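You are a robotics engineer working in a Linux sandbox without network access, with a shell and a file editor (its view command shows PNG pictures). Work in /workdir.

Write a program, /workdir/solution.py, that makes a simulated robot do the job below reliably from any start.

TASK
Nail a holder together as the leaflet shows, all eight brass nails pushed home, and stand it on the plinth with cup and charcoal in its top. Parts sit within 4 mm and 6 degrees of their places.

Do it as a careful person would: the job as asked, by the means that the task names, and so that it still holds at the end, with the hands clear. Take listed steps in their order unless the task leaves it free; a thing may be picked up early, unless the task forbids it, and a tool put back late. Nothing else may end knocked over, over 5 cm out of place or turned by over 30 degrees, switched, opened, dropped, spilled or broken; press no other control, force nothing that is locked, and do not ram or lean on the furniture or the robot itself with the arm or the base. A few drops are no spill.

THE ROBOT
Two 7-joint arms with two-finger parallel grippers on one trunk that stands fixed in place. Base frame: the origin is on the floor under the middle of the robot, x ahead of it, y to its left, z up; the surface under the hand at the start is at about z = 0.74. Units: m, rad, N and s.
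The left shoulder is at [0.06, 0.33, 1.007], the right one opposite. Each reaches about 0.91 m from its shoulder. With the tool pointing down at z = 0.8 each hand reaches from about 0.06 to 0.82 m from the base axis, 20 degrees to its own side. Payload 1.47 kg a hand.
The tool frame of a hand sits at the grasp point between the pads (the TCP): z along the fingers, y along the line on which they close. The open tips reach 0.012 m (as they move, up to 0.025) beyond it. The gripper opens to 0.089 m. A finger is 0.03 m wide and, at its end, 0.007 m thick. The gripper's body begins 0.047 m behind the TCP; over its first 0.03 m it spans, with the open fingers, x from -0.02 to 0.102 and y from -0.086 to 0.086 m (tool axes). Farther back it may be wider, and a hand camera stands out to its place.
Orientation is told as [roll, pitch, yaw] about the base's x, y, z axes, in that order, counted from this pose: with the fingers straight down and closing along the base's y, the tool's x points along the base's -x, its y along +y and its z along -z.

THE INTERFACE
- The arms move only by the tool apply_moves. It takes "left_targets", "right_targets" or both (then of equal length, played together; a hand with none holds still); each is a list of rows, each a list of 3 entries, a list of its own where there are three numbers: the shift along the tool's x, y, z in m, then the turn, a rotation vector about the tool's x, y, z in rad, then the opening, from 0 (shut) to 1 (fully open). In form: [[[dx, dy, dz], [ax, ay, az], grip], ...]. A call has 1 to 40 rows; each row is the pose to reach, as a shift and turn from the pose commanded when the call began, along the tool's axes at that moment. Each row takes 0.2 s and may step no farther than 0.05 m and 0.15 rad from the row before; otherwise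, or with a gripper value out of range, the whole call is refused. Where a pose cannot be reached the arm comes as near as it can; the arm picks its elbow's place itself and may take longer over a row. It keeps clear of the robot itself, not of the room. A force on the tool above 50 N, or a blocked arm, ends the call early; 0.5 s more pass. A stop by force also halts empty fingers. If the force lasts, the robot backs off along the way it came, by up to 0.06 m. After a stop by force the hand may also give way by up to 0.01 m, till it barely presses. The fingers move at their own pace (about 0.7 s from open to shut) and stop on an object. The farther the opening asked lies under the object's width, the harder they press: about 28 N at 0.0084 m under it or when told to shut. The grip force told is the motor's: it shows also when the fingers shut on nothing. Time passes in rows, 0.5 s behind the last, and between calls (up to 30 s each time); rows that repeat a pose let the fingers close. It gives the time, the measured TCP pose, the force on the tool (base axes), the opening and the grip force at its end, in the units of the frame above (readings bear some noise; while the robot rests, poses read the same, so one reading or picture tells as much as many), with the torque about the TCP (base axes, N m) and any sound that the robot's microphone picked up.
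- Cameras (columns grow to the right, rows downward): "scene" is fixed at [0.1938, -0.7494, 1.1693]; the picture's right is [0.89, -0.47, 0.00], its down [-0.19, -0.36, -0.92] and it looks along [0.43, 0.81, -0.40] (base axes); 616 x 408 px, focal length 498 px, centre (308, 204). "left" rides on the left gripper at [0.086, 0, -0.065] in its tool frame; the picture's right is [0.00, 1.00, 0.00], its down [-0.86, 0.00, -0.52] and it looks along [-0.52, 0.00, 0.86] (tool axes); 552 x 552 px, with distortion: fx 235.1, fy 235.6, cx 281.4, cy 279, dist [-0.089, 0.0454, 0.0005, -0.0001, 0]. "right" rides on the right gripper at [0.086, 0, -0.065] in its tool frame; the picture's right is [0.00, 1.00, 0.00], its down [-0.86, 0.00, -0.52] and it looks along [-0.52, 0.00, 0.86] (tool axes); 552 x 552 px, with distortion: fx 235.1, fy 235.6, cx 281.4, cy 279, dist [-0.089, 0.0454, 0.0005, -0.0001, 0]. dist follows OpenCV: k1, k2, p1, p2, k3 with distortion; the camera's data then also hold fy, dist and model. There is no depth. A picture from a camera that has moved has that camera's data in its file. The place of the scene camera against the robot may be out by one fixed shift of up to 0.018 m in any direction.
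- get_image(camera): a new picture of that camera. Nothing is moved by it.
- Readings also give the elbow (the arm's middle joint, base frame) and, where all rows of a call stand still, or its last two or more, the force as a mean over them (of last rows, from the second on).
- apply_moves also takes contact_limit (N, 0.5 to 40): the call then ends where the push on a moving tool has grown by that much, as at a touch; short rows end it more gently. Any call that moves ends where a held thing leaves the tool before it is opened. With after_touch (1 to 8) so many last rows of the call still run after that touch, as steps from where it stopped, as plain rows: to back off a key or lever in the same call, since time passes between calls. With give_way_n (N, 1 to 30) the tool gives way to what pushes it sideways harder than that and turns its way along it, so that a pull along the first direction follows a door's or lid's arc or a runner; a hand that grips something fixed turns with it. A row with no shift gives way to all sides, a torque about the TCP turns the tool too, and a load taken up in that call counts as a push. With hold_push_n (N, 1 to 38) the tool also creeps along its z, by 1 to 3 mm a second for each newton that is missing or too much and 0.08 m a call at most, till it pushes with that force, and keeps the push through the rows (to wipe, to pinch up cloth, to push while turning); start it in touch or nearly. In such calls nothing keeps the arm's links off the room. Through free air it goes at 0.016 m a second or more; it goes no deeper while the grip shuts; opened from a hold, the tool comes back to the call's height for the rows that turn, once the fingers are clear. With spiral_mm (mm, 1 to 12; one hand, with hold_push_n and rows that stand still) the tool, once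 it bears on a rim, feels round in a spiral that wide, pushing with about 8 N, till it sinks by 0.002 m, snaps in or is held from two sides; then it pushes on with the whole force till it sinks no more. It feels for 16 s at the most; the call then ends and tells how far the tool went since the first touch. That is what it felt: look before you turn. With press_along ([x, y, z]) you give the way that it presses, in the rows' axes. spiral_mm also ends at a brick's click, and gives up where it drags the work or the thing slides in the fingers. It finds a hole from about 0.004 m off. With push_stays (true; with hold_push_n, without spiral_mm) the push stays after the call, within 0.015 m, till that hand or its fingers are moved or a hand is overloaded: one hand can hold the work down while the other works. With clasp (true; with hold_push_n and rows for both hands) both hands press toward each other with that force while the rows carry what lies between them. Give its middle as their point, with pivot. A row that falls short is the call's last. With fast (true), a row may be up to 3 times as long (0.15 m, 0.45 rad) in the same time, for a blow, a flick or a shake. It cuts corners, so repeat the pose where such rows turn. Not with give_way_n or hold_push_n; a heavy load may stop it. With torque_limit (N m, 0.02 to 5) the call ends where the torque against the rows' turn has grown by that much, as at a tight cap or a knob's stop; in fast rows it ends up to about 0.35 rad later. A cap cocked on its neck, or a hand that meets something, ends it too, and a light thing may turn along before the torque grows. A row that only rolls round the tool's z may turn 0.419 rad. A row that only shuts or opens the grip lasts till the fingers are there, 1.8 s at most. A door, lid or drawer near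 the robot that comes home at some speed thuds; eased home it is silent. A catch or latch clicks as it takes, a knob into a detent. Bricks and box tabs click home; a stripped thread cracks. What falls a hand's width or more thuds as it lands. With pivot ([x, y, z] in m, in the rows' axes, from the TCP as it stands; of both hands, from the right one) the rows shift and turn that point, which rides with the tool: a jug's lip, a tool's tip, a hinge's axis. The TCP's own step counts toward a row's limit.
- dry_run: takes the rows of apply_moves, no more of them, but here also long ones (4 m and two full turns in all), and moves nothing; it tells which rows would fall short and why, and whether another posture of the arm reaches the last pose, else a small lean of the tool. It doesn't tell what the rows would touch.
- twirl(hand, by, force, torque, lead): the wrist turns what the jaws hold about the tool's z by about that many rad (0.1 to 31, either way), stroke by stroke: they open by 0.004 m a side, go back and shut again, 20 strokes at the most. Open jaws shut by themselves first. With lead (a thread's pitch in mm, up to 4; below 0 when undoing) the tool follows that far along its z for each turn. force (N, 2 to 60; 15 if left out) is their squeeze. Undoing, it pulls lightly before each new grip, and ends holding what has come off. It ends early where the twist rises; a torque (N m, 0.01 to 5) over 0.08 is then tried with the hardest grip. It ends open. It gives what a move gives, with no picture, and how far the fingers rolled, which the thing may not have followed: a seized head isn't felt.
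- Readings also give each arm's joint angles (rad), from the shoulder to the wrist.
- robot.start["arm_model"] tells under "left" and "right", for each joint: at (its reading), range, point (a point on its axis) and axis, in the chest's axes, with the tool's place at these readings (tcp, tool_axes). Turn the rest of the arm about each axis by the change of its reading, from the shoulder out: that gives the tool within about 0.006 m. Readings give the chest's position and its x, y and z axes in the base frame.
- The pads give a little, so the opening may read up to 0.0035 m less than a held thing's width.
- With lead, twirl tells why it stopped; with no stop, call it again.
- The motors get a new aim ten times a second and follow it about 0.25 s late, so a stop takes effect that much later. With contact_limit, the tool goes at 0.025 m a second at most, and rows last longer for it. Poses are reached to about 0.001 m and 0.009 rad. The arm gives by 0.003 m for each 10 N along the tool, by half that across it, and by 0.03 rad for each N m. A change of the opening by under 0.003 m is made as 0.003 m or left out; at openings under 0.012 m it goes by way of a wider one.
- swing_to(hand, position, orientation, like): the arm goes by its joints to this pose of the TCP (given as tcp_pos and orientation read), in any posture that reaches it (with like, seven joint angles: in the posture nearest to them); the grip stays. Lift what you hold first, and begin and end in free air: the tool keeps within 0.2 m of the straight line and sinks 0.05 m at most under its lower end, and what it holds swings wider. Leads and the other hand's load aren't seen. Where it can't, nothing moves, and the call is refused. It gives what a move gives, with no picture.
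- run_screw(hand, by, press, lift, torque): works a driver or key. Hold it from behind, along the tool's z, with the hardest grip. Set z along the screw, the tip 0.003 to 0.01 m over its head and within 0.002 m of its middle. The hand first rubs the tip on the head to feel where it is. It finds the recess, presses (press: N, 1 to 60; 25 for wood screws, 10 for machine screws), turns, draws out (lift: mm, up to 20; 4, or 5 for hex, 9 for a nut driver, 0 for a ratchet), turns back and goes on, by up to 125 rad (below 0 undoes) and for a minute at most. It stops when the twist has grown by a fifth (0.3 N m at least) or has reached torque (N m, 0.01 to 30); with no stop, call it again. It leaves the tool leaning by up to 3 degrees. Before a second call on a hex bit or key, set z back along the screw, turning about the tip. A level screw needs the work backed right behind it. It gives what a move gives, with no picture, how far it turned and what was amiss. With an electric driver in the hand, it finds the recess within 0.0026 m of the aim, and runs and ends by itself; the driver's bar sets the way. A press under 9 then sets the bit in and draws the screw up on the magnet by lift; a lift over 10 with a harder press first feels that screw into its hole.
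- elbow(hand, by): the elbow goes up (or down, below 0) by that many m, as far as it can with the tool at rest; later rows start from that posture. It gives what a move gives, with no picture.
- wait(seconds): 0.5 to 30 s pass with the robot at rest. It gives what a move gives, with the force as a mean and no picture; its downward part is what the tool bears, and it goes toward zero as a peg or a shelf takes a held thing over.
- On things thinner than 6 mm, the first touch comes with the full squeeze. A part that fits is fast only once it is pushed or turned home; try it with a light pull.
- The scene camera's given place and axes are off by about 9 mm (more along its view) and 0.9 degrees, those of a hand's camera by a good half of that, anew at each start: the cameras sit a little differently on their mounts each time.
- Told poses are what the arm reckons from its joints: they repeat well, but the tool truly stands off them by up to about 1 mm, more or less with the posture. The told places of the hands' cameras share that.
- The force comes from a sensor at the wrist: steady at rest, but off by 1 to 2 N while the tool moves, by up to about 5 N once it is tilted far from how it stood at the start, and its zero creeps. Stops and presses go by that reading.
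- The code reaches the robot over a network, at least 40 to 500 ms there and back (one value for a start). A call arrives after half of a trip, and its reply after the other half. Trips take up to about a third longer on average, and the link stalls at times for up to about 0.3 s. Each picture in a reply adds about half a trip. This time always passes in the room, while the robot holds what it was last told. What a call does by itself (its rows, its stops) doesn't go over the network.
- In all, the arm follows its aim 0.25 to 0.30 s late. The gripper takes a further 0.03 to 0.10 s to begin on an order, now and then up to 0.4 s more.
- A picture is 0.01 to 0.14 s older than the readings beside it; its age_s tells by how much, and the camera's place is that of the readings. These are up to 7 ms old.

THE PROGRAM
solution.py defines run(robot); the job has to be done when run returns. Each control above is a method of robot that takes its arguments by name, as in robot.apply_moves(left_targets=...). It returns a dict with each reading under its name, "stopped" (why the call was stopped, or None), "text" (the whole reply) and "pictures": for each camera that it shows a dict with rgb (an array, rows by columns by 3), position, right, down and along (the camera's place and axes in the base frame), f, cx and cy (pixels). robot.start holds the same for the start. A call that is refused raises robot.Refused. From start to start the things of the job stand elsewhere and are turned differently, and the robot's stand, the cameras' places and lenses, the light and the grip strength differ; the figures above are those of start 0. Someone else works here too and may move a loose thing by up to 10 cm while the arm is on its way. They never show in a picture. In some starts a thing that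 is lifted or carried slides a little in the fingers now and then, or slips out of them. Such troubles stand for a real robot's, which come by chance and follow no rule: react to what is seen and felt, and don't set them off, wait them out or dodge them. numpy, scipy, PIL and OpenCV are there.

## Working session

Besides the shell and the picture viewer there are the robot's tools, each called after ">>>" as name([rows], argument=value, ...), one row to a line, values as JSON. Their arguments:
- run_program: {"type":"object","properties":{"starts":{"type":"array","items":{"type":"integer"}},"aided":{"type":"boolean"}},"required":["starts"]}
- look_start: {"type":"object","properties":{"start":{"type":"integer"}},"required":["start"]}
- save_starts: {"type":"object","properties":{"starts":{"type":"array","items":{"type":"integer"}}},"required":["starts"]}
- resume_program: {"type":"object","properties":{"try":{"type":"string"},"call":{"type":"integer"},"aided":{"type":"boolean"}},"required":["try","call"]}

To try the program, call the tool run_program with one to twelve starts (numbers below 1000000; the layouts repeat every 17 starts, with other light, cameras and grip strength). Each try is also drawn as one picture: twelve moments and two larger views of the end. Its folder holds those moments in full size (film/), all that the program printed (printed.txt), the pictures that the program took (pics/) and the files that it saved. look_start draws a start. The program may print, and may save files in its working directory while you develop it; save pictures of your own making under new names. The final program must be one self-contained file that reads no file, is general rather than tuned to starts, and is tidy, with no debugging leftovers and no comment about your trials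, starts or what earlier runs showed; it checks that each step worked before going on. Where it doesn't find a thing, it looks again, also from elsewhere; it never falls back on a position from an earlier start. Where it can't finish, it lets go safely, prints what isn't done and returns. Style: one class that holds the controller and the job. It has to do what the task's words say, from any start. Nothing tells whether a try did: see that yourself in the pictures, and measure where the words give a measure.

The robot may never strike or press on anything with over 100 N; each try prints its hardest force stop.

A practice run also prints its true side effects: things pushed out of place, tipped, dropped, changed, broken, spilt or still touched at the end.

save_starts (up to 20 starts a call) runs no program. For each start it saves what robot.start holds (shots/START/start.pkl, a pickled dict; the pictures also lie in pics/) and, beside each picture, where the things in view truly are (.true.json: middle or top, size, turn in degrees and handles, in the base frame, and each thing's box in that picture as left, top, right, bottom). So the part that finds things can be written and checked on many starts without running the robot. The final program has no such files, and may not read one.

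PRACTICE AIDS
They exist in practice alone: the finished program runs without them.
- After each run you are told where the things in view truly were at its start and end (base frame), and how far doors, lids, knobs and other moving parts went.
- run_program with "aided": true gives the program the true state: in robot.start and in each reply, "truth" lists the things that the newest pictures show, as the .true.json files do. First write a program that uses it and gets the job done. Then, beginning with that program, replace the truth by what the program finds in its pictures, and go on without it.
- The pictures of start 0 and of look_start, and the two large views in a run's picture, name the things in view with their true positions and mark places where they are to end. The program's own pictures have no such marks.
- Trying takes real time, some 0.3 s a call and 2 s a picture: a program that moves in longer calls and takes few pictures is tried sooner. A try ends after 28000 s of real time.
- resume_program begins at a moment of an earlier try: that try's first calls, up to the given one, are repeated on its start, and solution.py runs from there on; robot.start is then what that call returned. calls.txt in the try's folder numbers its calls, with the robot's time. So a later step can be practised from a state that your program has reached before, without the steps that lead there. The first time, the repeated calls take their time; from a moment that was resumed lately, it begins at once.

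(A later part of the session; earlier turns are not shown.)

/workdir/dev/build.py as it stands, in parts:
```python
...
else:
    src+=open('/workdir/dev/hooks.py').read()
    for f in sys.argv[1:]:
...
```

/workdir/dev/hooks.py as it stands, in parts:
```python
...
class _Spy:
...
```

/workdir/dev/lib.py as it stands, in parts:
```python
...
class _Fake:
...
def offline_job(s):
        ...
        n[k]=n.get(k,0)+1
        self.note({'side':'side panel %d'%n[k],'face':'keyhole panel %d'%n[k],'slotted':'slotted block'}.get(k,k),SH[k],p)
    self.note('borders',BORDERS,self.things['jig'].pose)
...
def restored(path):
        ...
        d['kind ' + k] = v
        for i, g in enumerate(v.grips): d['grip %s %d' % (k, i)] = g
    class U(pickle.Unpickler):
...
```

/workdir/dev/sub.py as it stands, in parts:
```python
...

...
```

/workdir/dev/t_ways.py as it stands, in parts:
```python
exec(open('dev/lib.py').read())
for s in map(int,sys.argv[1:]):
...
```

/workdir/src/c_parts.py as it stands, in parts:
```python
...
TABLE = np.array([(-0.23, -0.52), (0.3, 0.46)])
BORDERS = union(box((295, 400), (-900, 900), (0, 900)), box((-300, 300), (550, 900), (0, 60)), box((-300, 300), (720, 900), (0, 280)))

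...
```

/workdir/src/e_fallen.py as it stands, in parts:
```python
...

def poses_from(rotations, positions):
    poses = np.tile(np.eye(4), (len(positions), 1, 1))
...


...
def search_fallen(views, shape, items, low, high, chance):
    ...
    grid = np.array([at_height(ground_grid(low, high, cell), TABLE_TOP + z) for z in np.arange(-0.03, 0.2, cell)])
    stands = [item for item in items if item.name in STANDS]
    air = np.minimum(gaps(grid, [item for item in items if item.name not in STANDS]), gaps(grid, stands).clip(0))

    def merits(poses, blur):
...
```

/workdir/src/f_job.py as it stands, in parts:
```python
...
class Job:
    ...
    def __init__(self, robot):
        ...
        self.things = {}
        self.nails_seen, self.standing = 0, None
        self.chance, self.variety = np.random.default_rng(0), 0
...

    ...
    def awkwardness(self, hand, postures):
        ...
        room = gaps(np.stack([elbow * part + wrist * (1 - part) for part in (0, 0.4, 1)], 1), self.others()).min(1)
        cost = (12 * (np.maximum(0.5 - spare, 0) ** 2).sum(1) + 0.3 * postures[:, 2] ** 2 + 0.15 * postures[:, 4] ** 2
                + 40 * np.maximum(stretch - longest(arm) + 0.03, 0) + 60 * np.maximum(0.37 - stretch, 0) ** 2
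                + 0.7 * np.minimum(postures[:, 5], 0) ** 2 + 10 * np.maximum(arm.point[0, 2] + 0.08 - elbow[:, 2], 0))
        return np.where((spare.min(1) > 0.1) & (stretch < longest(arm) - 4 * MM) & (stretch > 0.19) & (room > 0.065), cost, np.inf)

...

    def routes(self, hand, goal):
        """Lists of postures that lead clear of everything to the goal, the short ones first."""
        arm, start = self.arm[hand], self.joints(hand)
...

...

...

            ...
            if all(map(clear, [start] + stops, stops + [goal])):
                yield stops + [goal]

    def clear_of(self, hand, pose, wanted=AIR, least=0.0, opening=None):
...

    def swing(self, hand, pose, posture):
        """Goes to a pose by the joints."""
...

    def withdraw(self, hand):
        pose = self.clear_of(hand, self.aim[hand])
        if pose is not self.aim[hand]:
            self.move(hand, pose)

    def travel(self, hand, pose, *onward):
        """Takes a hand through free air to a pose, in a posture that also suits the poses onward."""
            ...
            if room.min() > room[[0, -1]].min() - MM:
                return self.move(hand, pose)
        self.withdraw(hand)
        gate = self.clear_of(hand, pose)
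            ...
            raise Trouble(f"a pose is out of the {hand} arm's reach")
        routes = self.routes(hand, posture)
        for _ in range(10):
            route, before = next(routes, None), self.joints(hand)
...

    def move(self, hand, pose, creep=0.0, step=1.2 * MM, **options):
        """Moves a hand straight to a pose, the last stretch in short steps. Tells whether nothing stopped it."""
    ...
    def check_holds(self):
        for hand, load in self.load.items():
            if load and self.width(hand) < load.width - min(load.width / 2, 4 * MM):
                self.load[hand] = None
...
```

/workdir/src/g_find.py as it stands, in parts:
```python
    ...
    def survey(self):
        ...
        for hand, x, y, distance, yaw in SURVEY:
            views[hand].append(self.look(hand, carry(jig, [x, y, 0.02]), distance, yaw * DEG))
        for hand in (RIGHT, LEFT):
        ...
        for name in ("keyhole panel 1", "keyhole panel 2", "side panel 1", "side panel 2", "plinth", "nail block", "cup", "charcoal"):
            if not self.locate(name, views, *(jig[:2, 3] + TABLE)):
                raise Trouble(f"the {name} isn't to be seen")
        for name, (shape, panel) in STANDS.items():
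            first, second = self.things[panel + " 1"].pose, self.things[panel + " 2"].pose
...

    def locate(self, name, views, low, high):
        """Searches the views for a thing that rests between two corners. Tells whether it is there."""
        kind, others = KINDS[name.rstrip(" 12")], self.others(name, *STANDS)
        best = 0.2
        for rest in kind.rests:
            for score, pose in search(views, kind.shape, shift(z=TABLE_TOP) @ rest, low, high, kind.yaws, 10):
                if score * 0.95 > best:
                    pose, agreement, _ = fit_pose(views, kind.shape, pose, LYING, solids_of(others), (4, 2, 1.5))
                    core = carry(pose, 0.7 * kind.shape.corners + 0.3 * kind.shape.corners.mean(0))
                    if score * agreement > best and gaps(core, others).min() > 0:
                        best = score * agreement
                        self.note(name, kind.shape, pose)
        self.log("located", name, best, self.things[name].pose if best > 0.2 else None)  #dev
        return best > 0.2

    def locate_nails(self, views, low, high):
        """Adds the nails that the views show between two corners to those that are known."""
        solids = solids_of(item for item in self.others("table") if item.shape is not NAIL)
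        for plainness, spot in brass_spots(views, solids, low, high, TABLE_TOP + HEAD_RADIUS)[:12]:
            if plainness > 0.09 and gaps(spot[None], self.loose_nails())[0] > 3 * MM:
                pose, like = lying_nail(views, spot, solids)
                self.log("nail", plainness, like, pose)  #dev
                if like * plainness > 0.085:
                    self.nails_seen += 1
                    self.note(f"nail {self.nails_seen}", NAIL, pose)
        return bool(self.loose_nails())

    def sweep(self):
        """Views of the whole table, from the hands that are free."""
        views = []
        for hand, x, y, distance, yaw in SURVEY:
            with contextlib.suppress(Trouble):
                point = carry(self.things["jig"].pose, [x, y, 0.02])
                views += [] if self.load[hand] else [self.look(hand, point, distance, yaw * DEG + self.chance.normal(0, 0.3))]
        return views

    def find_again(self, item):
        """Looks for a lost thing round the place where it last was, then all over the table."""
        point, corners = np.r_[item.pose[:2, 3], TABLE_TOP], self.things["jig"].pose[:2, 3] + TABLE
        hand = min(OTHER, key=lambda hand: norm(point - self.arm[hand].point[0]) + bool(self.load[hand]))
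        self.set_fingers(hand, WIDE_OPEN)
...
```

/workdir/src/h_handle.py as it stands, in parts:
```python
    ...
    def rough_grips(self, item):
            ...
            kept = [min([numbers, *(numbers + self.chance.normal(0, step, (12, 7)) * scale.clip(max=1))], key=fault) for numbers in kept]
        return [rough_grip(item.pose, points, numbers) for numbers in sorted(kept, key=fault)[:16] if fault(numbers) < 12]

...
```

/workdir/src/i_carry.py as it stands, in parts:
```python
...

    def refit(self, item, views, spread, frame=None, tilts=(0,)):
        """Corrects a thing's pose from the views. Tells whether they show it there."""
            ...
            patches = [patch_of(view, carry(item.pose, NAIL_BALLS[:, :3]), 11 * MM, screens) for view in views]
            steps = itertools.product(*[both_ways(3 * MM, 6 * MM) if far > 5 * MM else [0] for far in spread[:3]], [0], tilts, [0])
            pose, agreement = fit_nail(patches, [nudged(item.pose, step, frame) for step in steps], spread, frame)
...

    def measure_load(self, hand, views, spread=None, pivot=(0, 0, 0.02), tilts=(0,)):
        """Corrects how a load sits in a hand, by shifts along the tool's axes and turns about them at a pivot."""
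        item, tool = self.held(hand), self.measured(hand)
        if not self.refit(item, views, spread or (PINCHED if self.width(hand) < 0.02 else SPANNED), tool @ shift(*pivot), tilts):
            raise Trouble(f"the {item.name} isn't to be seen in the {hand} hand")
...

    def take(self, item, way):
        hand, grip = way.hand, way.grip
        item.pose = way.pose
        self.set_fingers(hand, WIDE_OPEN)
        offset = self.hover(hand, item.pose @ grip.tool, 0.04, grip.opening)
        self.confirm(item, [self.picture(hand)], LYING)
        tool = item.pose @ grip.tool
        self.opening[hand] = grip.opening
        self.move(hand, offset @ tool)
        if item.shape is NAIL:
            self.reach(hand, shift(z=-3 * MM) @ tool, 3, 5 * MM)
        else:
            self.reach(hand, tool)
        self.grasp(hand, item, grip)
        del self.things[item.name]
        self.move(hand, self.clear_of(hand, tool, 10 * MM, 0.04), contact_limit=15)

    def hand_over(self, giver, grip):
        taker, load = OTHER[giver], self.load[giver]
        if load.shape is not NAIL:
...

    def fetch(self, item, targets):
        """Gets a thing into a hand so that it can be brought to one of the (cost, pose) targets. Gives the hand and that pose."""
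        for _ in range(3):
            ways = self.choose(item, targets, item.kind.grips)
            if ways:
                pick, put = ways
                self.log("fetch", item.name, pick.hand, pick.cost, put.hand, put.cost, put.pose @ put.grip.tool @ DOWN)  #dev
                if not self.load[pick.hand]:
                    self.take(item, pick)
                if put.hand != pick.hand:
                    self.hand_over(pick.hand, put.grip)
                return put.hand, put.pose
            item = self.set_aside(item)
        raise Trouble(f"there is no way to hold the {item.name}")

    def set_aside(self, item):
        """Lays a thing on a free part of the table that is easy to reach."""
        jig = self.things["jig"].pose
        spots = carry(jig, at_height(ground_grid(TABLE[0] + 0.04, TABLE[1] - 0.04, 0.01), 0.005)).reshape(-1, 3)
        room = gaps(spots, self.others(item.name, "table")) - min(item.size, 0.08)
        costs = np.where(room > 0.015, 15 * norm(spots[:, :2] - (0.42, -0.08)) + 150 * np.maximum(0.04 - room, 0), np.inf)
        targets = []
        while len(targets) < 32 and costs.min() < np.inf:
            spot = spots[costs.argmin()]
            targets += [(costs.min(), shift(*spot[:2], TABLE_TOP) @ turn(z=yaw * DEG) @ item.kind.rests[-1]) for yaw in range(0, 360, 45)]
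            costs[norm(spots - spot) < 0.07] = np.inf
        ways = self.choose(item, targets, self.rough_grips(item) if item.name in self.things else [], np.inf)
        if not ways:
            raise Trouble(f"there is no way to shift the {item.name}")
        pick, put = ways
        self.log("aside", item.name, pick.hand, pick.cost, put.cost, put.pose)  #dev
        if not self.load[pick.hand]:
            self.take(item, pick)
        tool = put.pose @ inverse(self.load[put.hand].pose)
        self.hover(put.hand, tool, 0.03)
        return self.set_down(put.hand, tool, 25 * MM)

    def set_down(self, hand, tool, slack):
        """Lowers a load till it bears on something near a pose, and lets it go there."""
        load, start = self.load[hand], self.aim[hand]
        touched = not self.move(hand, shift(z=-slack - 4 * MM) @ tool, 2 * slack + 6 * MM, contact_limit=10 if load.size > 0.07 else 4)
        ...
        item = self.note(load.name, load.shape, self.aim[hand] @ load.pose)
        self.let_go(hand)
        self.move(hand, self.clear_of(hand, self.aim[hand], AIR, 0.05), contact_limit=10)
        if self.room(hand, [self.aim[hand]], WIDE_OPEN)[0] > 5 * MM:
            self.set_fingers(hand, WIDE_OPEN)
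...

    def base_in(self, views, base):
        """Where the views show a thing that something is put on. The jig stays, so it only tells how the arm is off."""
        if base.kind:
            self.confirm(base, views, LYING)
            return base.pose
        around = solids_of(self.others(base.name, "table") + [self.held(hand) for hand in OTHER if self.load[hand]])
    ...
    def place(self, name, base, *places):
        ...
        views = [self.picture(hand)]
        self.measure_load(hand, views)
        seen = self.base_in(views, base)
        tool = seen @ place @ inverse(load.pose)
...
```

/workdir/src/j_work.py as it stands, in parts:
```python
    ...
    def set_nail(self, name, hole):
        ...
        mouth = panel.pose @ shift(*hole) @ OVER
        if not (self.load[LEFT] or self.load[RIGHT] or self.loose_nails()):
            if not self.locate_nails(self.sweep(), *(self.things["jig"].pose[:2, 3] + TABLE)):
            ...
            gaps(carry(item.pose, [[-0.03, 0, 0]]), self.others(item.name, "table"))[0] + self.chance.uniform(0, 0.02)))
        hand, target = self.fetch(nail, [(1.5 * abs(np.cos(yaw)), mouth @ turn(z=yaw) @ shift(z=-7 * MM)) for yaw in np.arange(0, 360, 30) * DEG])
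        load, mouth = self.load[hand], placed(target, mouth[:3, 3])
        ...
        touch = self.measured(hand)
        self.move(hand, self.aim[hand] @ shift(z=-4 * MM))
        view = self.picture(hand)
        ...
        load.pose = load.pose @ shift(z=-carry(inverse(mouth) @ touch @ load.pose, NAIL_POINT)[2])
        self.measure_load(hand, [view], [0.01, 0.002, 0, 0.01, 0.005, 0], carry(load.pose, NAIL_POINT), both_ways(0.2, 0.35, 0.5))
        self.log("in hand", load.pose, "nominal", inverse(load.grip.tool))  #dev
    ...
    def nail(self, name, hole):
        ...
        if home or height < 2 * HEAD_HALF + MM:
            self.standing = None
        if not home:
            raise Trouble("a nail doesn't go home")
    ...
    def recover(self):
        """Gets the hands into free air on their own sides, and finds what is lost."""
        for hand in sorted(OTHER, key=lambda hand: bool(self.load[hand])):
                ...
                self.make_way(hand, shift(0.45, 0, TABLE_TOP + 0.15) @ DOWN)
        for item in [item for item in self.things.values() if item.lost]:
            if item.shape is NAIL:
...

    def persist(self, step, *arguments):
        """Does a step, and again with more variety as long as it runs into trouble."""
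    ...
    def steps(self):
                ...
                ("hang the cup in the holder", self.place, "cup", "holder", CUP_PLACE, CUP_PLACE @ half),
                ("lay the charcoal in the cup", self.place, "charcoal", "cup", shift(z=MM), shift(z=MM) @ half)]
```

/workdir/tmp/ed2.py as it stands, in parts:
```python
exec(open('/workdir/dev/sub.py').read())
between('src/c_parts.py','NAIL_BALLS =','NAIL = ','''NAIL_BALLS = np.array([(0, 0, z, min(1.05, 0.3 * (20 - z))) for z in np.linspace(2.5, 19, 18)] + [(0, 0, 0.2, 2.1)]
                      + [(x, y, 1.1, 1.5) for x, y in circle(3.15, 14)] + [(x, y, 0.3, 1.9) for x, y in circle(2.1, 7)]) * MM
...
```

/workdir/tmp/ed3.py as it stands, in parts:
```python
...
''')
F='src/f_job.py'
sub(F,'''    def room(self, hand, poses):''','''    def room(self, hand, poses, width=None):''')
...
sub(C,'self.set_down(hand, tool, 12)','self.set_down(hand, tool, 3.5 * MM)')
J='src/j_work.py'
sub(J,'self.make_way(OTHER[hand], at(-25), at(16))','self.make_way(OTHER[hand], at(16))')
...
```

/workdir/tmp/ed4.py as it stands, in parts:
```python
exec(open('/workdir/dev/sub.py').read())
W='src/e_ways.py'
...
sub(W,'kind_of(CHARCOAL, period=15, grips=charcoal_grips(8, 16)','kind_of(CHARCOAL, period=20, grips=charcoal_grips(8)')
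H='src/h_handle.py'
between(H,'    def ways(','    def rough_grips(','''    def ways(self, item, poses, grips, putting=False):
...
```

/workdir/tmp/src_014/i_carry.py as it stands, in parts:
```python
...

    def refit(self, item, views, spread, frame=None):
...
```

```bash
cd /workdir && python3 - <<'E'
exec(open('/workdir/dev/sub.py').read())
f='src/f_job.py'
between(f,'    def swing(self, hand, pose, posture):','    def withdraw','''    def swing(self, hand, pose, posture, splits=3):
        """Goes to a pose by the joints. A way that the robot refuses is gone in parts, the shortest ones by feel."""
        angles = Rotation.from_matrix((pose @ DOWN)[:3, :3]).as_euler("xyz")
        try:
            self.readings.update(self.robot.swing_to(hand=hand, position=pose[:3, 3].tolist(),
                                                     orientation=angles.tolist(), like=posture.tolist()))
        except self.robot.Refused:
            self.log("refused", splits, pose @ DOWN, posture)  #dev
            middle = (self.joints(hand) + posture) / 2
            if splits:
                self.swing(hand, forward(self.arm[hand], middle)[0][0], middle, splits - 1)
                self.swing(hand, pose, posture, splits - 1)
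            else:
                self.move(hand, pose, contact_limit=8)
        self.aim[hand] = pose
        self.trace("swing", hand)  #dev
        if self.readings["stopped"] or not close(self.measured(hand), pose, 5 * MM, 0.05):
            self.readings.update(self.robot.wait(seconds=1))
            self.aim[hand] = self.measured(hand)
            self.trace("wait", hand)  #dev
            self.check_holds()
            raise Trouble(f"the {hand} arm was stopped on its way")
        self.check_holds()

''')
between(f,'        routes = self.routes(hand, posture)\n        for _ in range(10):','    def move(self','''        for stop in self.route(hand, posture):
            self.swing(hand, forward(self.arm[hand], stop)[0][0], stop)
        self.swing(hand, gate, posture)
        if gate is not pose:
            self.move(hand, pose)

''')
sub(f,'''    def routes(self, hand, goal):
        """Lists of postures that lead clear of everything to the goal, the short ones first."""''','''    def route(self, hand, goal):
        """The postures by way of which an arm gets to the goal, clear of everything."""''')
sub(f,'''                yield stops + [goal]
''','''                return stops
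        raise Trouble(f"the {hand} arm finds no free way")
''')
sub(f,'''                return self.move(hand, pose)
        self.withdraw(hand)''','''                self.move(hand, pose)
                return
        self.withdraw(hand)''')
sub(f,'0.15 * postures[:, 4] ** 2','0.25 * postures[:, 4] ** 2')
sub(f,'0.7 * np.minimum(postures[:, 5], 0) ** 2','1.5 * np.maximum(-postures[:, 5], 0)')
sub(f,'self.width(hand) < load.width - min(load.width / 2, 4 * MM):','self.width(hand) < self.opening[hand] + MM:')
sub(f,'self.nails_seen, self.standing = 0, None','self.nails_seen, self.nails_left, self.standing = 0, 2 * len(HOLES), None')

f='src/g_find.py'
sub(f,'''            views[hand].append(self.look(hand, carry(jig, [x, y, 0.02]), distance, yaw * DEG))''','''            views[hand].append(self.look(hand, carry(jig, [x, y, 0.02]), distance, yaw * DEG + 0.4 * self.variety))''')
sub(f,'''            if not self.locate(name, views, *(jig[:2, 3] + TABLE)):
                raise Trouble(f"the {name} isn't to be seen")
''','''            self.locate(name, views, *(jig[:2, 3] + TABLE))
''')
s=open(f).read()
s=s[:s.index('    def locate(self')]+'''    def locate(self, name, views, low, high):
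        """Searches the views for a thing that rests in its usual way between two corners."""
        kind, others, best = KINDS[name.rstrip(" 12")], self.others(name, *STANDS), 0.2
        for score, pose in search(views, kind.shape, shift(z=TABLE_TOP) @ kind.rest, low, high, kind.yaws, 10):
            if score * 0.95 > best:
                pose, agreement, _ = fit_pose(views, kind.shape, pose, LYING, solids_of(others), (4, 2, 1.5))
                core = carry(pose, 0.7 * kind.shape.corners + 0.3 * kind.shape.corners.mean(0))
                if score * agreement > best and gaps(core, others).min() > 0:
                    best = score * agreement
                    self.note(name, kind.shape, pose)
        self.log("located", name, best, self.things[name].pose if best > 0.2 else None)  #dev
        if best <= 0.2:
            raise Trouble(f"the {name} isn't to be seen")

    def nails_missing(self):
        return self.nails_left > len(self.loose_nails())

    def locate_nails(self, views, low, high):
        """Adds the nails that the views show between two corners to those that are known."""
        solids = solids_of(item for item in self.others("table") if item.shape is not NAIL)
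        for plainness, spot in brass_spots(views, solids, low, high, TABLE_TOP + HEAD_RADIUS)[:12]:
            if self.nails_missing() and plainness > 0.09 and gaps(spot[None], self.loose_nails())[0] > 3 * MM:
                pose, like = lying_nail(views, spot, solids)
                self.log("nail", plainness, like, pose)  #dev
                if like * plainness > 0.085:
                    self.nails_seen += 1
                    self.note(f"nail {self.nails_seen}", NAIL, pose)

    def looks_at(self, points, distance=0.25):
        """Views of as many of the points as a free hand can look at."""
        views = []
        for point in points:
            hand = min(OTHER, key=lambda hand: norm(point - self.arm[hand].point[0]) + bool(self.load[hand]))
            with contextlib.suppress(Trouble):
                self.make_way(OTHER[hand], shift(*point) @ shift(z=distance - 0.07) @ DOWN)
                self.set_fingers(hand, WIDE_OPEN)
                views.append(self.look(hand, point, distance, self.chance.uniform(0.5, 1.5) * np.pi))
        if not views:
            raise Trouble("no hand can look there")
        return views

    def lookouts(self, place=None):
        """Views with the corners of the area that they cover: first round a place, if given, then of the whole table."""
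        jig = self.things["jig"].pose
        if place is not None:
            middle = np.clip(place[:2], *(jig[:2, 3] + TABLE * 0.8))
            points = at_height(middle + np.array(circle(0.085, 5)) + self.chance.normal(0, 0.01, (5, 2)), TABLE_TOP + 0.02)
            yield self.looks_at(points), middle - 0.2, middle + 0.2
        points = carry(jig, [(x, y, 0.02) for y in np.linspace(-0.42, 0.38, 7) for x in (-0.15, 0, 0.17) if x <= 0 or abs(y) > 0.25])
        yield self.looks_at(points + self.chance.normal(0, 0.01, points.shape)), *(jig[:2, 3] + TABLE * 1.05)

    def find_nails(self, place=None):
        known = len(self.loose_nails())
        for views, low, high in self.lookouts(place):
            self.locate_nails(views, low, high)
            if len(self.loose_nails()) > known:
                return self.loose_nails()[known]
        raise Trouble("a nail isn't to be seen")

    def find_again(self, item):
        """Looks for a thing that has been moved or has fallen, and gives it as it now lies."""
        if item.shape is NAIL:
            del self.things[item.name]
            return self.find_nails(item.pose[:3, 3])
        item.lost, others = True, self.others(item.name)
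        for views, low, high in self.lookouts(item.pose[:3, 3]):
            resting = [pose for _, pose in search(views, item.shape, shift(z=TABLE_TOP) @ item.kind.rest, low, high, item.kind.yaws, 6)]
            fits = [weighed_fit(views, item.shape, pose, LYING, others, 1.05) for pose in [item.pose] + resting]
            fits += [weighed_fit(views, item.shape, pose, LOOSE, others, 1)
                     for pose in [item.pose] + search_fallen(views, item.shape, others, low, high, self.chance)]
            pose, merit = max(fits, key=lambda fit: fit[1])
            self.log("found", item.name, merit, pose, np.array([fit[1] for fit in fits]).round(2))  #dev
            if merit > 0.55 - 0.02 * self.variety:
                return self.note(item.name, item.shape, pose)
        raise Trouble(f"the {item.name} isn't to be seen")
'''
open(f,'w').write(s)

f='src/e_fallen.py'
sub(f,'''    stands = [item for item in items if item.name in STANDS]
    air = np.minimum(gaps(grid, [item for item in items if item.name not in STANDS]), gaps(grid, stands).clip(0))
''','''    air = air_at(grid, items)
''')
sub(f,'def poses_from(','''def air_at(points, items):
    """How far points are from the things, below 0 inside them. The stands have slots and count as hollow."""
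    return np.minimum(gaps(points, [item for item in items if item.name not in STANDS]), gaps(points, items).clip(0))


def poses_from(''')
open(f,'a').write('''

def weighed_fit(views, shape, pose, spread, items, trust):
    """A fitted pose and its merit, which is low if the shape is mostly hidden, floats or sticks in something."""
    around, samples = solids_of(items), edge_samples(shape, 5 * MM)
    pose, agreement, _ = fit_pose(views, shape, pose, spread, around, (4, 3, 2, 1.5))
    seen, unscreened = (sum(len(visible_edges(view, samples, pose, solids_at(shape, pose) + screens)) for view in views)
                        for screens in (around, []))
    lowest = air_at(carry(pose, np.vstack([shape.corners, samples.points, 0.7 * shape.corners + 0.3 * shape.corners.mean(0)])), items).min()
    twin = any(item.shape is shape and norm(item.pose[:3, 3] - pose[:3, 3]) < 5 * MM for item in items)
    return pose, 0 if twin else trust * agreement * (seen / (unscreened + 1)) ** 0.3 / (1 + (lowest / (6 * MM)) ** 4)
''')

f='src/i_carry.py'
sub(f,'frame=None, tilts=(0,)):','frame=None):')
sub(f,'for far in spread[:3]], [0], tilts, [0])','for far in spread[:3]], [0], [0], [0])')
sub(f,'pivot=(0, 0, 0.02), tilts=(0,)):','pivot=(0, 0, 0.02)):')
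sub(f,'tool @ shift(*pivot), tilts):','tool @ shift(*pivot)):')
between(f,'    def take(self','    def hand_over','''    def take(self, item, way):
        """Picks a thing up. Till that has worked, it counts as lost."""
        hand, grip = way.hand, way.grip
        item.pose = way.pose
        self.set_fingers(hand, WIDE_OPEN)
        offset = self.hover(hand, item.pose @ grip.tool, 0.04, grip.opening)
        self.confirm(item, [self.picture(hand)], LYING)
        tool, item.lost = item.pose @ grip.tool, True
        self.opening[hand] = grip.opening
        self.move(hand, offset @ tool)
        if clearance([tool], grip.opening, [self.things["table"]])[0] < 2.5 * MM:
            self.reach(hand, shift(z=-3 * MM) @ tool, 3, 5.5 * MM)
        else:
            self.reach(hand, tool)
        self.grasp(hand, item, grip)
        del self.things[item.name]
        self.move(hand, self.clear_of(hand, tool, 10 * MM, 0.04), contact_limit=15)

''')
between(f,'    def fetch(self','    def base_in','''    def fetch(self, item, targets):
        """Gets a thing into a hand so that it can be brought to one of the (cost, pose) targets. Gives the hand and that pose."""
        for _ in range(6):
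            ways = self.choose(item, targets, item.kind.grips) or self.choose(item, targets, item.kind.all_grips)
            if ways:
                pick, put = ways
                self.log("fetch", item.name, pick.hand, pick.cost, put.hand, put.cost, put.pose @ put.grip.tool @ DOWN)  #dev
                if not self.load[pick.hand]:
                    self.take(item, pick)
                if put.hand != pick.hand:
                    self.hand_over(pick.hand, put.grip)
                return put.hand, put.pose
            if not self.ways(item, targets, item.kind.grips, True):
                break
            item = self.set_aside(item)
            item = self.find_again(item) if item.lost else item
        raise Trouble(f"there is no way to hold the {item.name}")

    def set_aside(self, item):
        """Lays a thing on a free part of the table that is easy to reach. If it can't be gripped, it is dragged."""
        jig, loose = self.things["jig"].pose, item.name in self.things
        pose = item.pose if loose else self.held(LEFT if self.load[LEFT] else RIGHT).pose
        level = placed(pose, (0, 0, TABLE_TOP - (item.shape.corners @ pose[2, :3]).min()))
        spots = carry(jig, at_height(ground_grid(TABLE[0] + 0.05, TABLE[1] - 0.05, 0.01), 0.005)).reshape(-1, 3)
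        room = gaps(spots, self.others(item.name, "table")) - min(item.size, 0.06)
        costs = np.where(room > 0.015, 15 * norm(spots[:, :2] - HANDY) + 150 * np.maximum(0.04 - room, 0), np.inf)
        targets = []
        while len(targets) < 32 and costs.min() < np.inf:
            spot = spots[costs.argmin()]
            targets += [(costs.min(), shift(*spot[:2]) @ turn(z=yaw * DEG) @ level) for yaw in range(0, 360, 45)]
            costs[norm(spots - spot) < 0.07] = np.inf
        ways = self.choose(item, targets, self.rough_grips(item) if loose else [], np.inf, 1)
        if not ways and loose:
            return self.drag(item)
        if not ways:
            raise Trouble(f"there is no room for the {item.name}")
        pick, put = ways
        self.log("aside", item.name, pick.hand, pick.cost, put.cost, put.pose)  #dev
        if loose:
            self.take(item, pick)
        tool = put.pose @ put.grip.tool
        self.hover(put.hand, tool, 0.03)
        item = self.set_down(put.hand, tool, 25 * MM)
        item.lost = True
        return item

    def drag(self, item):
        """Draws a thing toward the open under the shut finger tips."""
        def judge(option):
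            hand, tool, way = option
            tools = [shift(*middle + part) @ tool for part in (0, way / 2, way)]
            room = clearance(tools, 0, self.others(item.name)).min()
            return squeeze(room) + self.plan(hand, [shift(z=0.07) @ tools[0], tools[0], tools[2]])[0] if room > 0.5 * MM else np.inf

        middle, options = item.pose[:3, 3].copy(), []
        for way in at_height(np.array(circle(0.04, 24)), 0):
            room = gaps(middle + np.outer((0.15, 0.3, 0.6, 1), way), self.others(item.name, "table"))
            cost = 200 * (0.03 - room).clip(0).mean() + 30 * norm((middle + way)[:2] - HANDY)
            for roll, lean, yaw, x, y in self.chance.uniform(-1, 1, (100, 5)) * (0.55, 0.55, np.pi, 8 * MM, 3 * MM):
                tool = turn(roll, lean) @ turn(z=yaw) @ DOWN @ shift(x, y, -tip_reach(0) - HEAD_RADIUS)
                options += [(cost + 6 * np.hypot(roll, lean) - abs(tool[:3, 0] @ unit(way)), (hand, tool, way)) for hand in OTHER]
        best = self.cheapest(options, judge)
        if best is None:
            raise Trouble(f"there is no way to shift the {item.name}")
        hand, tool, way = best
        self.log("drag", item.name, hand, tool @ DOWN, way / MM, judge(best))  #dev
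        self.set_fingers(hand, WIDE_OPEN)
        offset = self.hover(hand, shift(*middle) @ tool, 0.04, MM)
        self.confirm(item, [self.picture(hand)], LYING)
        tool, item.lost = shift(*item.pose[:3, 3]) @ tool, True
        self.opening[hand] = 0
        self.move(hand, offset @ tool)
        self.reach(hand, shift(z=-3 * MM) @ tool, 2.5, 8 * MM)
        self.move(hand, shift(*way) @ self.aim[hand], 1, 1.5 * MM, hold_push_n=4)
        self.aim[hand] = self.measured(hand)
        self.move(hand, self.clear_of(hand, self.aim[hand], AIR, 0.05))
        return item

    def set_down(self, hand, tool, slack):
        """Lowers a load till it bears on something near a pose, and lets it go there."""
        load, start = self.load[hand], self.aim[hand]
        self.move(hand, shift(z=-slack - 4 * MM) @ tool, 2 * slack + 6 * MM, contact_limit=10 if load.size > 0.07 else 4)
        if not close(self.measured(hand), tool, slack + MM, 0.1):
            self.move(hand, start)
            raise Trouble(f"the {load.name} doesn't come to rest where it should")
        self.move(hand, shift(z=self.measured(hand)[2, 3] - self.aim[hand][2, 3]) @ self.aim[hand])
        item = self.note(load.name, load.shape, self.held(hand).pose)
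        self.let_go(hand)
        self.move(hand, self.clear_of(hand, self.aim[hand], AIR, 0.05), contact_limit=10)
        if self.room(hand, [self.aim[hand]], WIDE_OPEN)[0] > 5 * MM:
            self.set_fingers(hand, WIDE_OPEN)
        return item

''')
sub('src/c_parts.py','BORDERS = union(','HANDY = 0.42, -0.08\nBORDERS = union(')
sub('src/h_handle.py','if fault(numbers) < 12]','if fault(numbers) < 5 + 50 * item.size + self.variety]')

f='src/j_work.py'
between(f,'        if not (self.load[LEFT] or self.load[RIGHT] or self.loose_nails()):','        hand, target = self.fetch(nail','''        nails = self.loose_nails()
        nail = self.load[LEFT] or self.load[RIGHT] or (nails[self.variety % len(nails)] if nails else self.find_nails())
''')
sub(f,'self.move(hand, self.aim[hand] @ shift(z=-4 * MM))','self.move(hand, inverse(inward) @ shift(z=8 * MM) @ self.aim[hand])')
sub(f,', carry(load.pose, NAIL_POINT), both_ways(0.2, 0.35, 0.5))',', carry(load.pose, NAIL_POINT))')
sub(f,'''        self.let_go(hand)
        self.standing''','''        self.let_go(hand)
        self.nails_left -= 1
        self.standing''')
sub(f,'''            self.standing = None
''','''            self.standing, self.nails_left = None, self.nails_left + (not home)
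''')
between(f,'        for item in [item for item in self.things.values() if item.lost]:','    def persist','''        load = self.load[LEFT] or self.load[RIGHT]
        if load and (self.variety % 3 == 2 or not any(load.grip is grip for grip in load.kind.all_grips)):
            self.set_aside(load)
        for item in [item for item in self.things.values() if item.lost]:
            self.find_again(item)

''')
sub(f,'''"""Gets the hands into free air on their own sides, and finds what is lost."""''','''"""Gets the hands into free air on their own sides, lays down what is badly held, and finds what is lost."""''')
sub(f,'"cup", shift(z=MM), shift(z=MM) @ half)','"cup", at_mm(z=9), at_mm(z=9) @ half)')
sub('dev/hooks.py','enumerate(v.grips)','enumerate(v.all_grips)')
sub('dev/lib.py','enumerate(v.grips)','enumerate(v.all_grips)')
sub('dev/lib.py',".get(k,k),SH[k],p)",".get(k,k),SH[k],p@CHARCOAL_REST if k=='charcoal' else p)")
E
cat dev/t_ways.py; cat tmp/tries.py
```

```text
exec(open('dev/lib.py').read())
for s in map(int,sys.argv[1:]):
    self=offline_job(s); out=[]; t0=time.time()
    for i in range(1,9):
        it=self.things['nail %d'%i]
        W=[w for w in self.ways(it,[(0,it.pose)],it.kind.grips) if w.hand==RIGHT]
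        if W: out.append('%.1f'%W[0].cost); continue
        W=self.ways(it,[(0,it.pose)],it.kind.rough)
        rel=(inverse(self.things['jig'].pose)@it.pose)
        d='(%.0f,%.0f,%.0f)'%(rel[0,3]/MM,rel[1,3]/MM,np.arctan2(rel[1,2],rel[0,2])/DEG)
        out.append(d+('NONE' if not W else '[%s %.1f n%d mis%.0f tilt%.0f]'%(W[0].hand[0],W[0].cost,len(W),np.arcsin(abs(W[0].grip.tool[2,1]).clip(0,1))/DEG,np.arccos(W[0].grip.tool[0,2].clip(0,1))/DEG)))
    print(s,' '.join(out),'t',round(time.time()-t0,1))
TRIES=4
```

```bash
cd /workdir && python3 - <<'E'
exec(open('/workdir/dev/sub.py').read())
f='src/j_work.py'
sub(f,'        nails = self.loose_nails()\n','        nails = sorted(self.loose_nails(), key=lambda item: gaps(item.pose[None, :3, 3], [self.things["jig"]])[0])\n')
f='src/i_carry.py'
sub(f,'''            self.confirm(base, views, LYING)
            return base.pose''','''            (self.confirm if insist else self.refit)(base, views, LYING)
            return base.pose''')
sub(f,'def base_in(self, views, base):','def base_in(self, views, base, insist=False):')
sub(f,'''        self.measure_load(hand, views)
        seen = self.base_in(views, base)''','''        self.measure_load(hand, views)
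        seen = self.base_in(views, base, self.variety % 2 == 0)''')
E
cat > dev/t_drop.py <<'E'
exec(open('dev/lib.py').read())
Job.log=lambda s,*a: print('   ',*[eul(x@DOWN) if isinstance(x,np.ndarray) and x.shape==(4,4) else x for x in a])
class Stop(Exception): pass
def stop(*a,**k): raise Stop()
Job.take=lambda s,it,w: (print('    take',w.hand,eul(w.pose@w.grip.tool),'w',round(w.grip.width/MM),'o',round(w.grip.opening/MM),'c',round(w.grip.cost,1)),stop()); Job.set_fingers=stop
half=turn(z=np.pi)
def lying(shape,x,y,R): return shift(x,y,.74-(shape.corners@R[2,:3]).min())@R
for case in sys.argv[1:]:
    self=offline_job(12 if case in('drag','farcup') else 14 if case=='farcoal' else 2); J=self.things['jig'].pose; T=self.things; H=T['plinth'].pose@ON_PLINTH
    if case=='drag': it=T['nail 8']; tg=[J@BAY_A@FACE_PLACE@shift(*HOLES[0])@OVER@turn(z=y)@shift(z=-.007) for y in np.arange(12)*np.pi/6]
    if case=='lean': it=self.note('side panel 1',SIDE_PANEL,shift(.461,.413,.7605)@turn(z=84*DEG)@turn(y=-2*DEG)@turn(x=127*DEG)); tg=[J@BAY_A@SIDE_PLACES[1]]
    if case=='flat': it=self.note('side panel 1',SIDE_PANEL,lying(SIDE_PANEL,.36,.25,turn(z=1.3)@ON_EDGE)); tg=[J@BAY_A@SIDE_PLACES[1]]
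    if case=='face': it=self.note('keyhole panel 1',FACE_PANEL,lying(FACE_PANEL,.35,.25,turn(z=1.5)@OVER)); tg=[J@BAY_A@FACE_PLACE]
    if case=='trough': it=self.note('trough',TROUGH,lying(TROUGH,.35,.25,turn(z=1.5)@ON_EDGE@turn(z=-FLARE*-1))); tg=[J@BAY_B@OVER]
    if case=='holder': it=self.note('holder',HOLDER,lying(HOLDER,.35,.25,turn(z=1.5)@ON_EDGE@turn(z=FLARE))); tg=[H,H@OVER]
    if case.startswith('cup') or case=='farcup':
        self.note('holder',HOLDER,H); tg=[H@CUP_PLACE,H@CUP_PLACE@half]
        it=T['cup'] if case=='farcup' else self.note('cup',CUP,lying(CUP,.63,-.22,{'cup1':OVER,'cup2':turn(x=1.45),'cup3':turn(y=1.15)}[case]))
    if 'coal' in case:
        self.note('holder',HOLDER,H); self.note('cup',CUP,H@CUP_PLACE); tg=[H@CUP_PLACE@at_mm(z=9),H@CUP_PLACE@half@at_mm(z=9)]
        it=T['charcoal'] if case!='coal1' else self.note('charcoal',CHARCOAL,lying(CHARCOAL,.63,-.22,ON_EDGE))
    t=time.time(); print(case)
    try: self.fetch(it,[(0,p) for p in tg])
    except Stop: pass
    except Trouble as e: print('   ',e)
    print('    t',round(time.time()-t))
E
dev/T dev/t_drop.py drag lean flat face trough holder -- cup1 cup2 cup3 farcup coal coal1 farcoal
```

```text
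drag
    drag nail 8 right [-11. -10.  25.] [  -8.   33. -159.] [ -0. -40.   0.] 3.6331057068114245
    t 45
lean
    fetch side panel 1 right 6.34263982904068 left 1.0702268534813513 [541. 284. 838.] [  -0.  -20. -175.]
    take right [429. 368. 779.] [-58. -19. 109.] w 8 o 24 c 3.0
    t 1
flat
    fetch side panel 1 right 5.463777070453894 left 0.028470832784082706 [533. 284. 836.] [  -0.   -0. -175.]
    take right [348. 207. 763.] [   0.    0. -106.] w 52 o 65 c 4.4
    t 2
face
    fetch keyhole panel 1 left 1.4744453893686653 left 0.043497378975753564 [508. 246. 845.] [ -0.   4. 180.]
    take left [348. 226. 756.] [  0.   0. -94.] w 82 o 89 c 0.0
    t 1
trough
    fetch trough right 1.843135752095472 right 0.07522249052999838 [532.  58. 830.] [ 0.  0. -5.]
    take right [322. 249. 819.] [-90. -10.  86.] w 8 o 24 c 0.0
    t 3
holder
    fetch holder left 2.602630086803073 left 1.6889015814119002 [545. -34. 903.] [   4.   30. -168.]
    take left [319. 318. 799.] [  1. -55. -91.] w 8 o 22 c 1.6
    t 3
cup1
    fetch cup right 3.015625146850907 left 0.7100193246292397 [564. -67. 909.] [   0.   -0. -170.]
    take right [ 634. -220.  765.] [  0. -23. 180.] w 70 o 83 c 3.0
    t 1
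cup2
    fetch cup right 0.6918711141771644 right 1.0182294037728872 [566. -67. 910.] [   0.   -8. -170.]
    take right [ 630. -267.  778.] [  0.  75. -90.] w 84 o 89 c 0.4
    t 1
cup3
    fetch cup right 3.813041343446039 left 0.7100193246292397 [564. -67. 909.] [   0.   -0. -170.]
    take right [ 645. -220.  781.] [  0.  47. 180.] w 70 o 83 c 3.0
    t 1
farcup
    there is no way to hold the cup
    t 1
coal
    fetch charcoal right 0.02593449195506415 right 5.290068103532692 [564. -67. 897.] [  0.  -0. 100.]
    take right [ 546. -200.  773.] [ 0. -0. 60.] w 33 o 44 c 0.0
    t 2
coal1
    fetch charcoal right 3.3172183864331224 left 5.413074533603123 [564. -67. 897.] [  0.  -0. -80.]
    take right [ 633. -220.  788.] [  0. -13. 180.] w 16 o 29 c 3.3
    t 7
farcoal
    fetch charcoal right 1.3079956299745272 right 5.656503940292047 [ 647. -226.  898.] [  0.   8. -89.]
    take right [ 804. -391.  774.] [   0.    8. -180.] w 33 o 44 c 0.4
    t 0
```

```bash
cd /workdir && cat > dev/t_end.py <<'E'
exec(open('dev/lib.py').read())
half=turn(z=np.pi)
for s in map(int,sys.argv[1:]):
    self=offline_job(s); T=self.things; J=T['jig'].pose; P=T['plinth'].pose; H=P@ON_PLINTH; out=[]
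    def go(name,tg):
        it=T[name]; W=self.ways(it,[(0,p) for p in tg],it.kind.grips,True); K=self.ways(it,[(0,it.pose@t) for t in it.kind.twins],it.kind.grips); C=self.choose(it,[(0,p) for p in tg],it.kind.grips)
        out.append('%s %s/%s:%s'%(name[:4],'%.1f'%K[0].cost if K else 'NONE','%.1f'%W[0].cost if W else 'NONE','%s%s%.1f'%(C[0].hand[0],C[1].hand[0],C[0].cost+C[1].cost) if C else 'NONE')); it.pose=tg[0]
    go('side panel 1',[J@BAY_A@SIDE_PLACES[1]]); go('side panel 2',[J@BAY_A@SIDE_PLACES[0]]); go('keyhole panel 1',[J@BAY_A@FACE_PLACE])
    for n in list(T):
        if 'side' in n or n=='keyhole panel 1' or T[n].shape is NAIL: del T[n]
    go('keyhole panel 2',[J@BAY_B@FACE_PLACE]); del T['keyhole panel 2']
    self.note('holder',HOLDER,J@BAY_B); go('holder',[H,P@half@ON_PLINTH]); go('cup',[H@CUP_PLACE,H@CUP_PLACE@half]); go('charcoal',[H@CUP_PLACE@at_mm(z=9),H@CUP_PLACE@half@at_mm(z=9)])
    print(s,(P[:2,3]/MM).round(),round(heading(P)/DEG),' '.join(out),flush=True)
E
dev/T dev/t_end.py 0 1 2 3 4 5 6 7 -- 8 9 10 11 12 13 14 15 16
```

```text
0 [ 582. -112.] -143 side 0.1/0.0:ll0.1 side 0.4/0.0:ll0.4 keyh 0.3/0.6:ll0.9 keyh 0.3/0.0:ll0.4 hold 0.0/0.0:ll2.3 cup 0.0/0.6:rr0.6 char 0.0/5.3:rr5.3
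1 [607. -75.] -90 side 0.1/0.0:ll0.1 side 0.4/0.0:ll0.4 keyh 0.3/0.6:ll0.9 keyh 0.3/0.0:ll0.4 hold 0.0/0.0:lr0.0 cup 0.0/0.6:rr0.6 char 0.1/5.3:rr5.4
2 [564. -67.] -80 side 0.2/0.0:ll0.3 side 0.7/0.0:ll0.8 keyh 0.3/0.6:ll0.9 keyh 0.3/0.0:ll0.4 hold 0.0/0.0:rr3.0 cup 0.0/0.6:rr0.6 char 0.0/5.3:rr5.3
3 [ 663. -139.] 70 side 0.0/0.0:ll0.1 side 0.1/0.0:ll0.1 keyh 0.3/0.6:ll0.9 keyh 0.3/0.0:ll0.4 hold 0.0/0.0:rr1.7 cup 0.0/0.6:rr0.6 char 0.0/5.3:rr5.3
4 [305.  37.] -8 side 1.2/0.0:ll1.2 side 1.7/0.0:rr1.8 keyh 0.4/0.9:ll1.7 keyh 0.4/0.0:ll0.4 hold 0.0/0.0:rr0.6 cup 0.0/0.6:rr0.6 char 2.2/5.3:rr7.9
5 [ 504. -115.] 163 side 1.1/0.0:ll1.2 side 2.2/0.1:ll2.2 keyh 0.5/0.8:ll1.3 keyh 0.5/0.0:ll0.5 hold 0.0/0.0:rr2.1 cup 0.0/0.6:rr0.6 char 0.0/5.3:rr5.3
6 [ 435. -163.] -102 side 2.4/0.2:ll2.9 side 2.9/0.0:rr3.8 keyh 0.8/0.7:ll1.5 keyh 0.7/0.0:ll0.7 hold 0.0/0.0:rr3.4 cup 0.2/0.6:rr0.8 char 0.1/5.3:rr5.7
7 [ 554. -366.] 125 side 1.1/0.0:ll1.1 side 1.1/0.0:rr1.2 keyh 0.3/0.9:ll1.3 keyh 0.3/0.0:ll0.4 hold 0.0/0.0:rr2.9 cup 1.9/0.6:rr2.7 char 0.7/5.3:rr6.7
8 [579. -49.] 25 side 0.1/0.0:ll0.1 side 0.2/0.0:ll0.3 keyh 0.3/0.6:ll0.9 keyh 0.3/0.0:ll0.4 hold 0.0/0.0:ll1.6 cup 0.1/0.6:rr0.6 char 0.0/5.3:rr5.3
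9 [ 553. -188.] -77 side 0.4/0.0:ll0.5 side 1.2/0.0:ll1.2 keyh 0.3/0.6:ll0.9 keyh 0.3/0.0:ll0.4 hold 0.0/0.0:rr2.4 cup 0.0/0.6:rr0.6 char 0.1/5.3:rr5.4
10 [ 576. -227.] -96 side 0.1/0.0:ll0.1 side 0.3/0.0:ll0.4 keyh 0.3/0.6:ll0.9 keyh 0.3/0.0:ll0.4 hold 0.0/0.0:rr2.5 cup 0.0/0.6:rr0.6 char 0.0/5.3:rr5.3
11 [ 622. -120.] -68 side 0.1/0.0:ll0.1 side 0.4/0.0:ll0.4 keyh 0.3/0.6:ll0.9 keyh 0.3/0.0:ll0.4 hold 0.0/0.0:rr1.5 cup 0.4/0.6:rr1.4 char 1.0/5.3:rr6.7
12 [742. -65.] 16 side 0.0/0.0:ll0.0 side 0.0/0.2:ll0.2 keyh 0.3/0.6:ll0.9 keyh 0.3/0.0:ll0.4 hold 0.2/0.5:lr0.7 cup NONE/NONE:NONE char 0.4/NONE:NONE
13 [615.  -2.] -100 side 0.1/0.0:ll0.2 side 0.2/0.0:ll0.2 keyh 0.3/0.6:ll0.9 keyh 0.3/0.0:ll0.4 hold 0.0/0.0:lr0.1 cup 0.0/0.6:rr0.6 char 0.4/5.3:rr6.1
14 [ 647. -223.] -89 side 0.0/0.0:ll0.1 side 0.1/0.0:ll0.1 keyh 0.3/0.6:ll0.9 keyh 0.3/0.0:ll0.4 hold 0.0/0.0:rr2.9 cup 0.0/0.6:rr0.6 char 1.3/5.3:rr7.0
15 [ 648. -163.] 37 side 0.0/0.0:ll0.1 side 0.1/0.0:ll0.1 keyh 0.3/0.6:ll0.9 keyh 0.3/0.0:ll0.4 hold 0.0/0.0:rr3.0 cup 0.1/0.6:rr0.7 char 0.0/5.3:rr5.3
16 [ 571. -371.] 79 side 0.0/0.0:ll0.1 side 0.1/0.0:ll0.1 keyh 0.3/0.6:ll0.9 keyh 0.3/0.0:ll0.4 hold 0.0/0.0:rr0.3 cup 0.3/0.6:rr0.9 char 0.0/5.3:rr5.3
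```

```bash
cd /workdir && cat > tmp/t.py <<'E'
exec(open('dev/lib.py').read())
half=turn(z=np.pi)
self=offline_job(12); T=self.things; P=T['plinth'].pose; H=P@ON_PLINTH
self.note('holder',HOLDER,H); C=H@CUP_PLACE
for lean in (0,4,8,12,16,20,24,30):
  row=[]
  for up in (0,4,8,12):
    g=grips_at(at_mm(z=34)@DOWN,71,86,[-lean],release=76)[0]; t=shift(z=up*MM)@C@g.tool
    row.append(round(clearance([t],g.release,self.others('cup'))[0]/MM,1))
  print('cup',lean,round(overreach(self.arm[RIGHT],t)/MM),round(overreach(self.arm[RIGHT],shift(z=.07)@t)/MM),round(self.plan(RIGHT,[shift(z=.07)@t,t])[0],1),row)
T['cup'].pose=C
for lean in (0,4,8,12,16,20,24,30):
  row=[]
  for up in (0,4,8,12):
    g=grips_at(DOWN,33,44,[-lean],release=36)[0]; t=shift(z=up*MM)@C@at_mm(z=9)@g.tool
    row.append(round(clearance([t],g.release,self.others('charcoal'))[0]/MM,1))
  print('coal',lean,round(overreach(self.arm[RIGHT],t)/MM),round(overreach(self.arm[RIGHT],shift(z=.07)@t)/MM),round(self.plan(RIGHT,[shift(z=.07)@t,t])[0],1),row)
print([(s,(Job(_Fake(s)).arm[RIGHT].point[0]/MM).round()) for s in (0,3,12,14)])
E
python3 tmp/t.py
```

```text
cup 0 28 48 inf [np.float64(-3.3), np.float64(0.4), np.float64(4.3), np.float64(8.3)]
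cup 4 9 29 inf [np.float64(-3.4), np.float64(0.3), np.float64(4.1), np.float64(8.1)]
cup 8 -10 10 inf [np.float64(-3.5), np.float64(0.1), np.float64(3.9), np.float64(7.9)]
cup 12 -29 -8 1.9 [np.float64(-3.5), np.float64(-0.1), np.float64(3.7), np.float64(7.7)]
cup 16 -47 -27 1.1 [np.float64(-3.4), np.float64(-0.2), np.float64(3.5), np.float64(7.5)]
cup 20 -65 -45 0.8 [np.float64(-3.5), np.float64(-0.4), np.float64(3.3), np.float64(7.2)]
cup 24 -82 -63 0.7 [np.float64(-3.5), np.float64(-0.7), np.float64(3.0), np.float64(7.0)]
cup 30 -106 -89 0.5 [np.float64(-3.4), np.float64(-1.2), np.float64(2.5), np.float64(6.5)]
coal 0 23 42 inf [np.float64(0.5), np.float64(1.0), np.float64(1.5), np.float64(2.0)]
coal 4 4 23 inf [np.float64(0.5), np.float64(1.0), np.float64(1.5), np.float64(2.0)]
coal 8 -15 3 inf [np.float64(0.5), np.float64(1.0), np.float64(1.5), np.float64(2.0)]
coal 12 -34 -16 1.5 [np.float64(0.5), np.float64(1.0), np.float64(1.5), np.float64(2.0)]
coal 16 -53 -35 0.9 [np.float64(0.5), np.float64(1.0), np.float64(1.5), np.float64(2.0)]
coal 20 -71 -53 0.7 [np.float64(0.5), np.float64(1.0), np.float64(1.5), np.float64(2.0)]
coal 24 -88 -72 0.6 [np.float64(-1.6), np.float64(1.0), np.float64(1.5), np.float64(1.9)]
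coal 30 -112 -98 0.5 [np.float64(-3.9), np.float64(-1.5), np.float64(0.5), np.float64(0.9)]
[(0, array([  60., -330., 1007.])), (3, array([  60., -330., 1007.])), (12, array([  60., -330., 1007.])), (14, array([  60., -330., 1007.]))]
```

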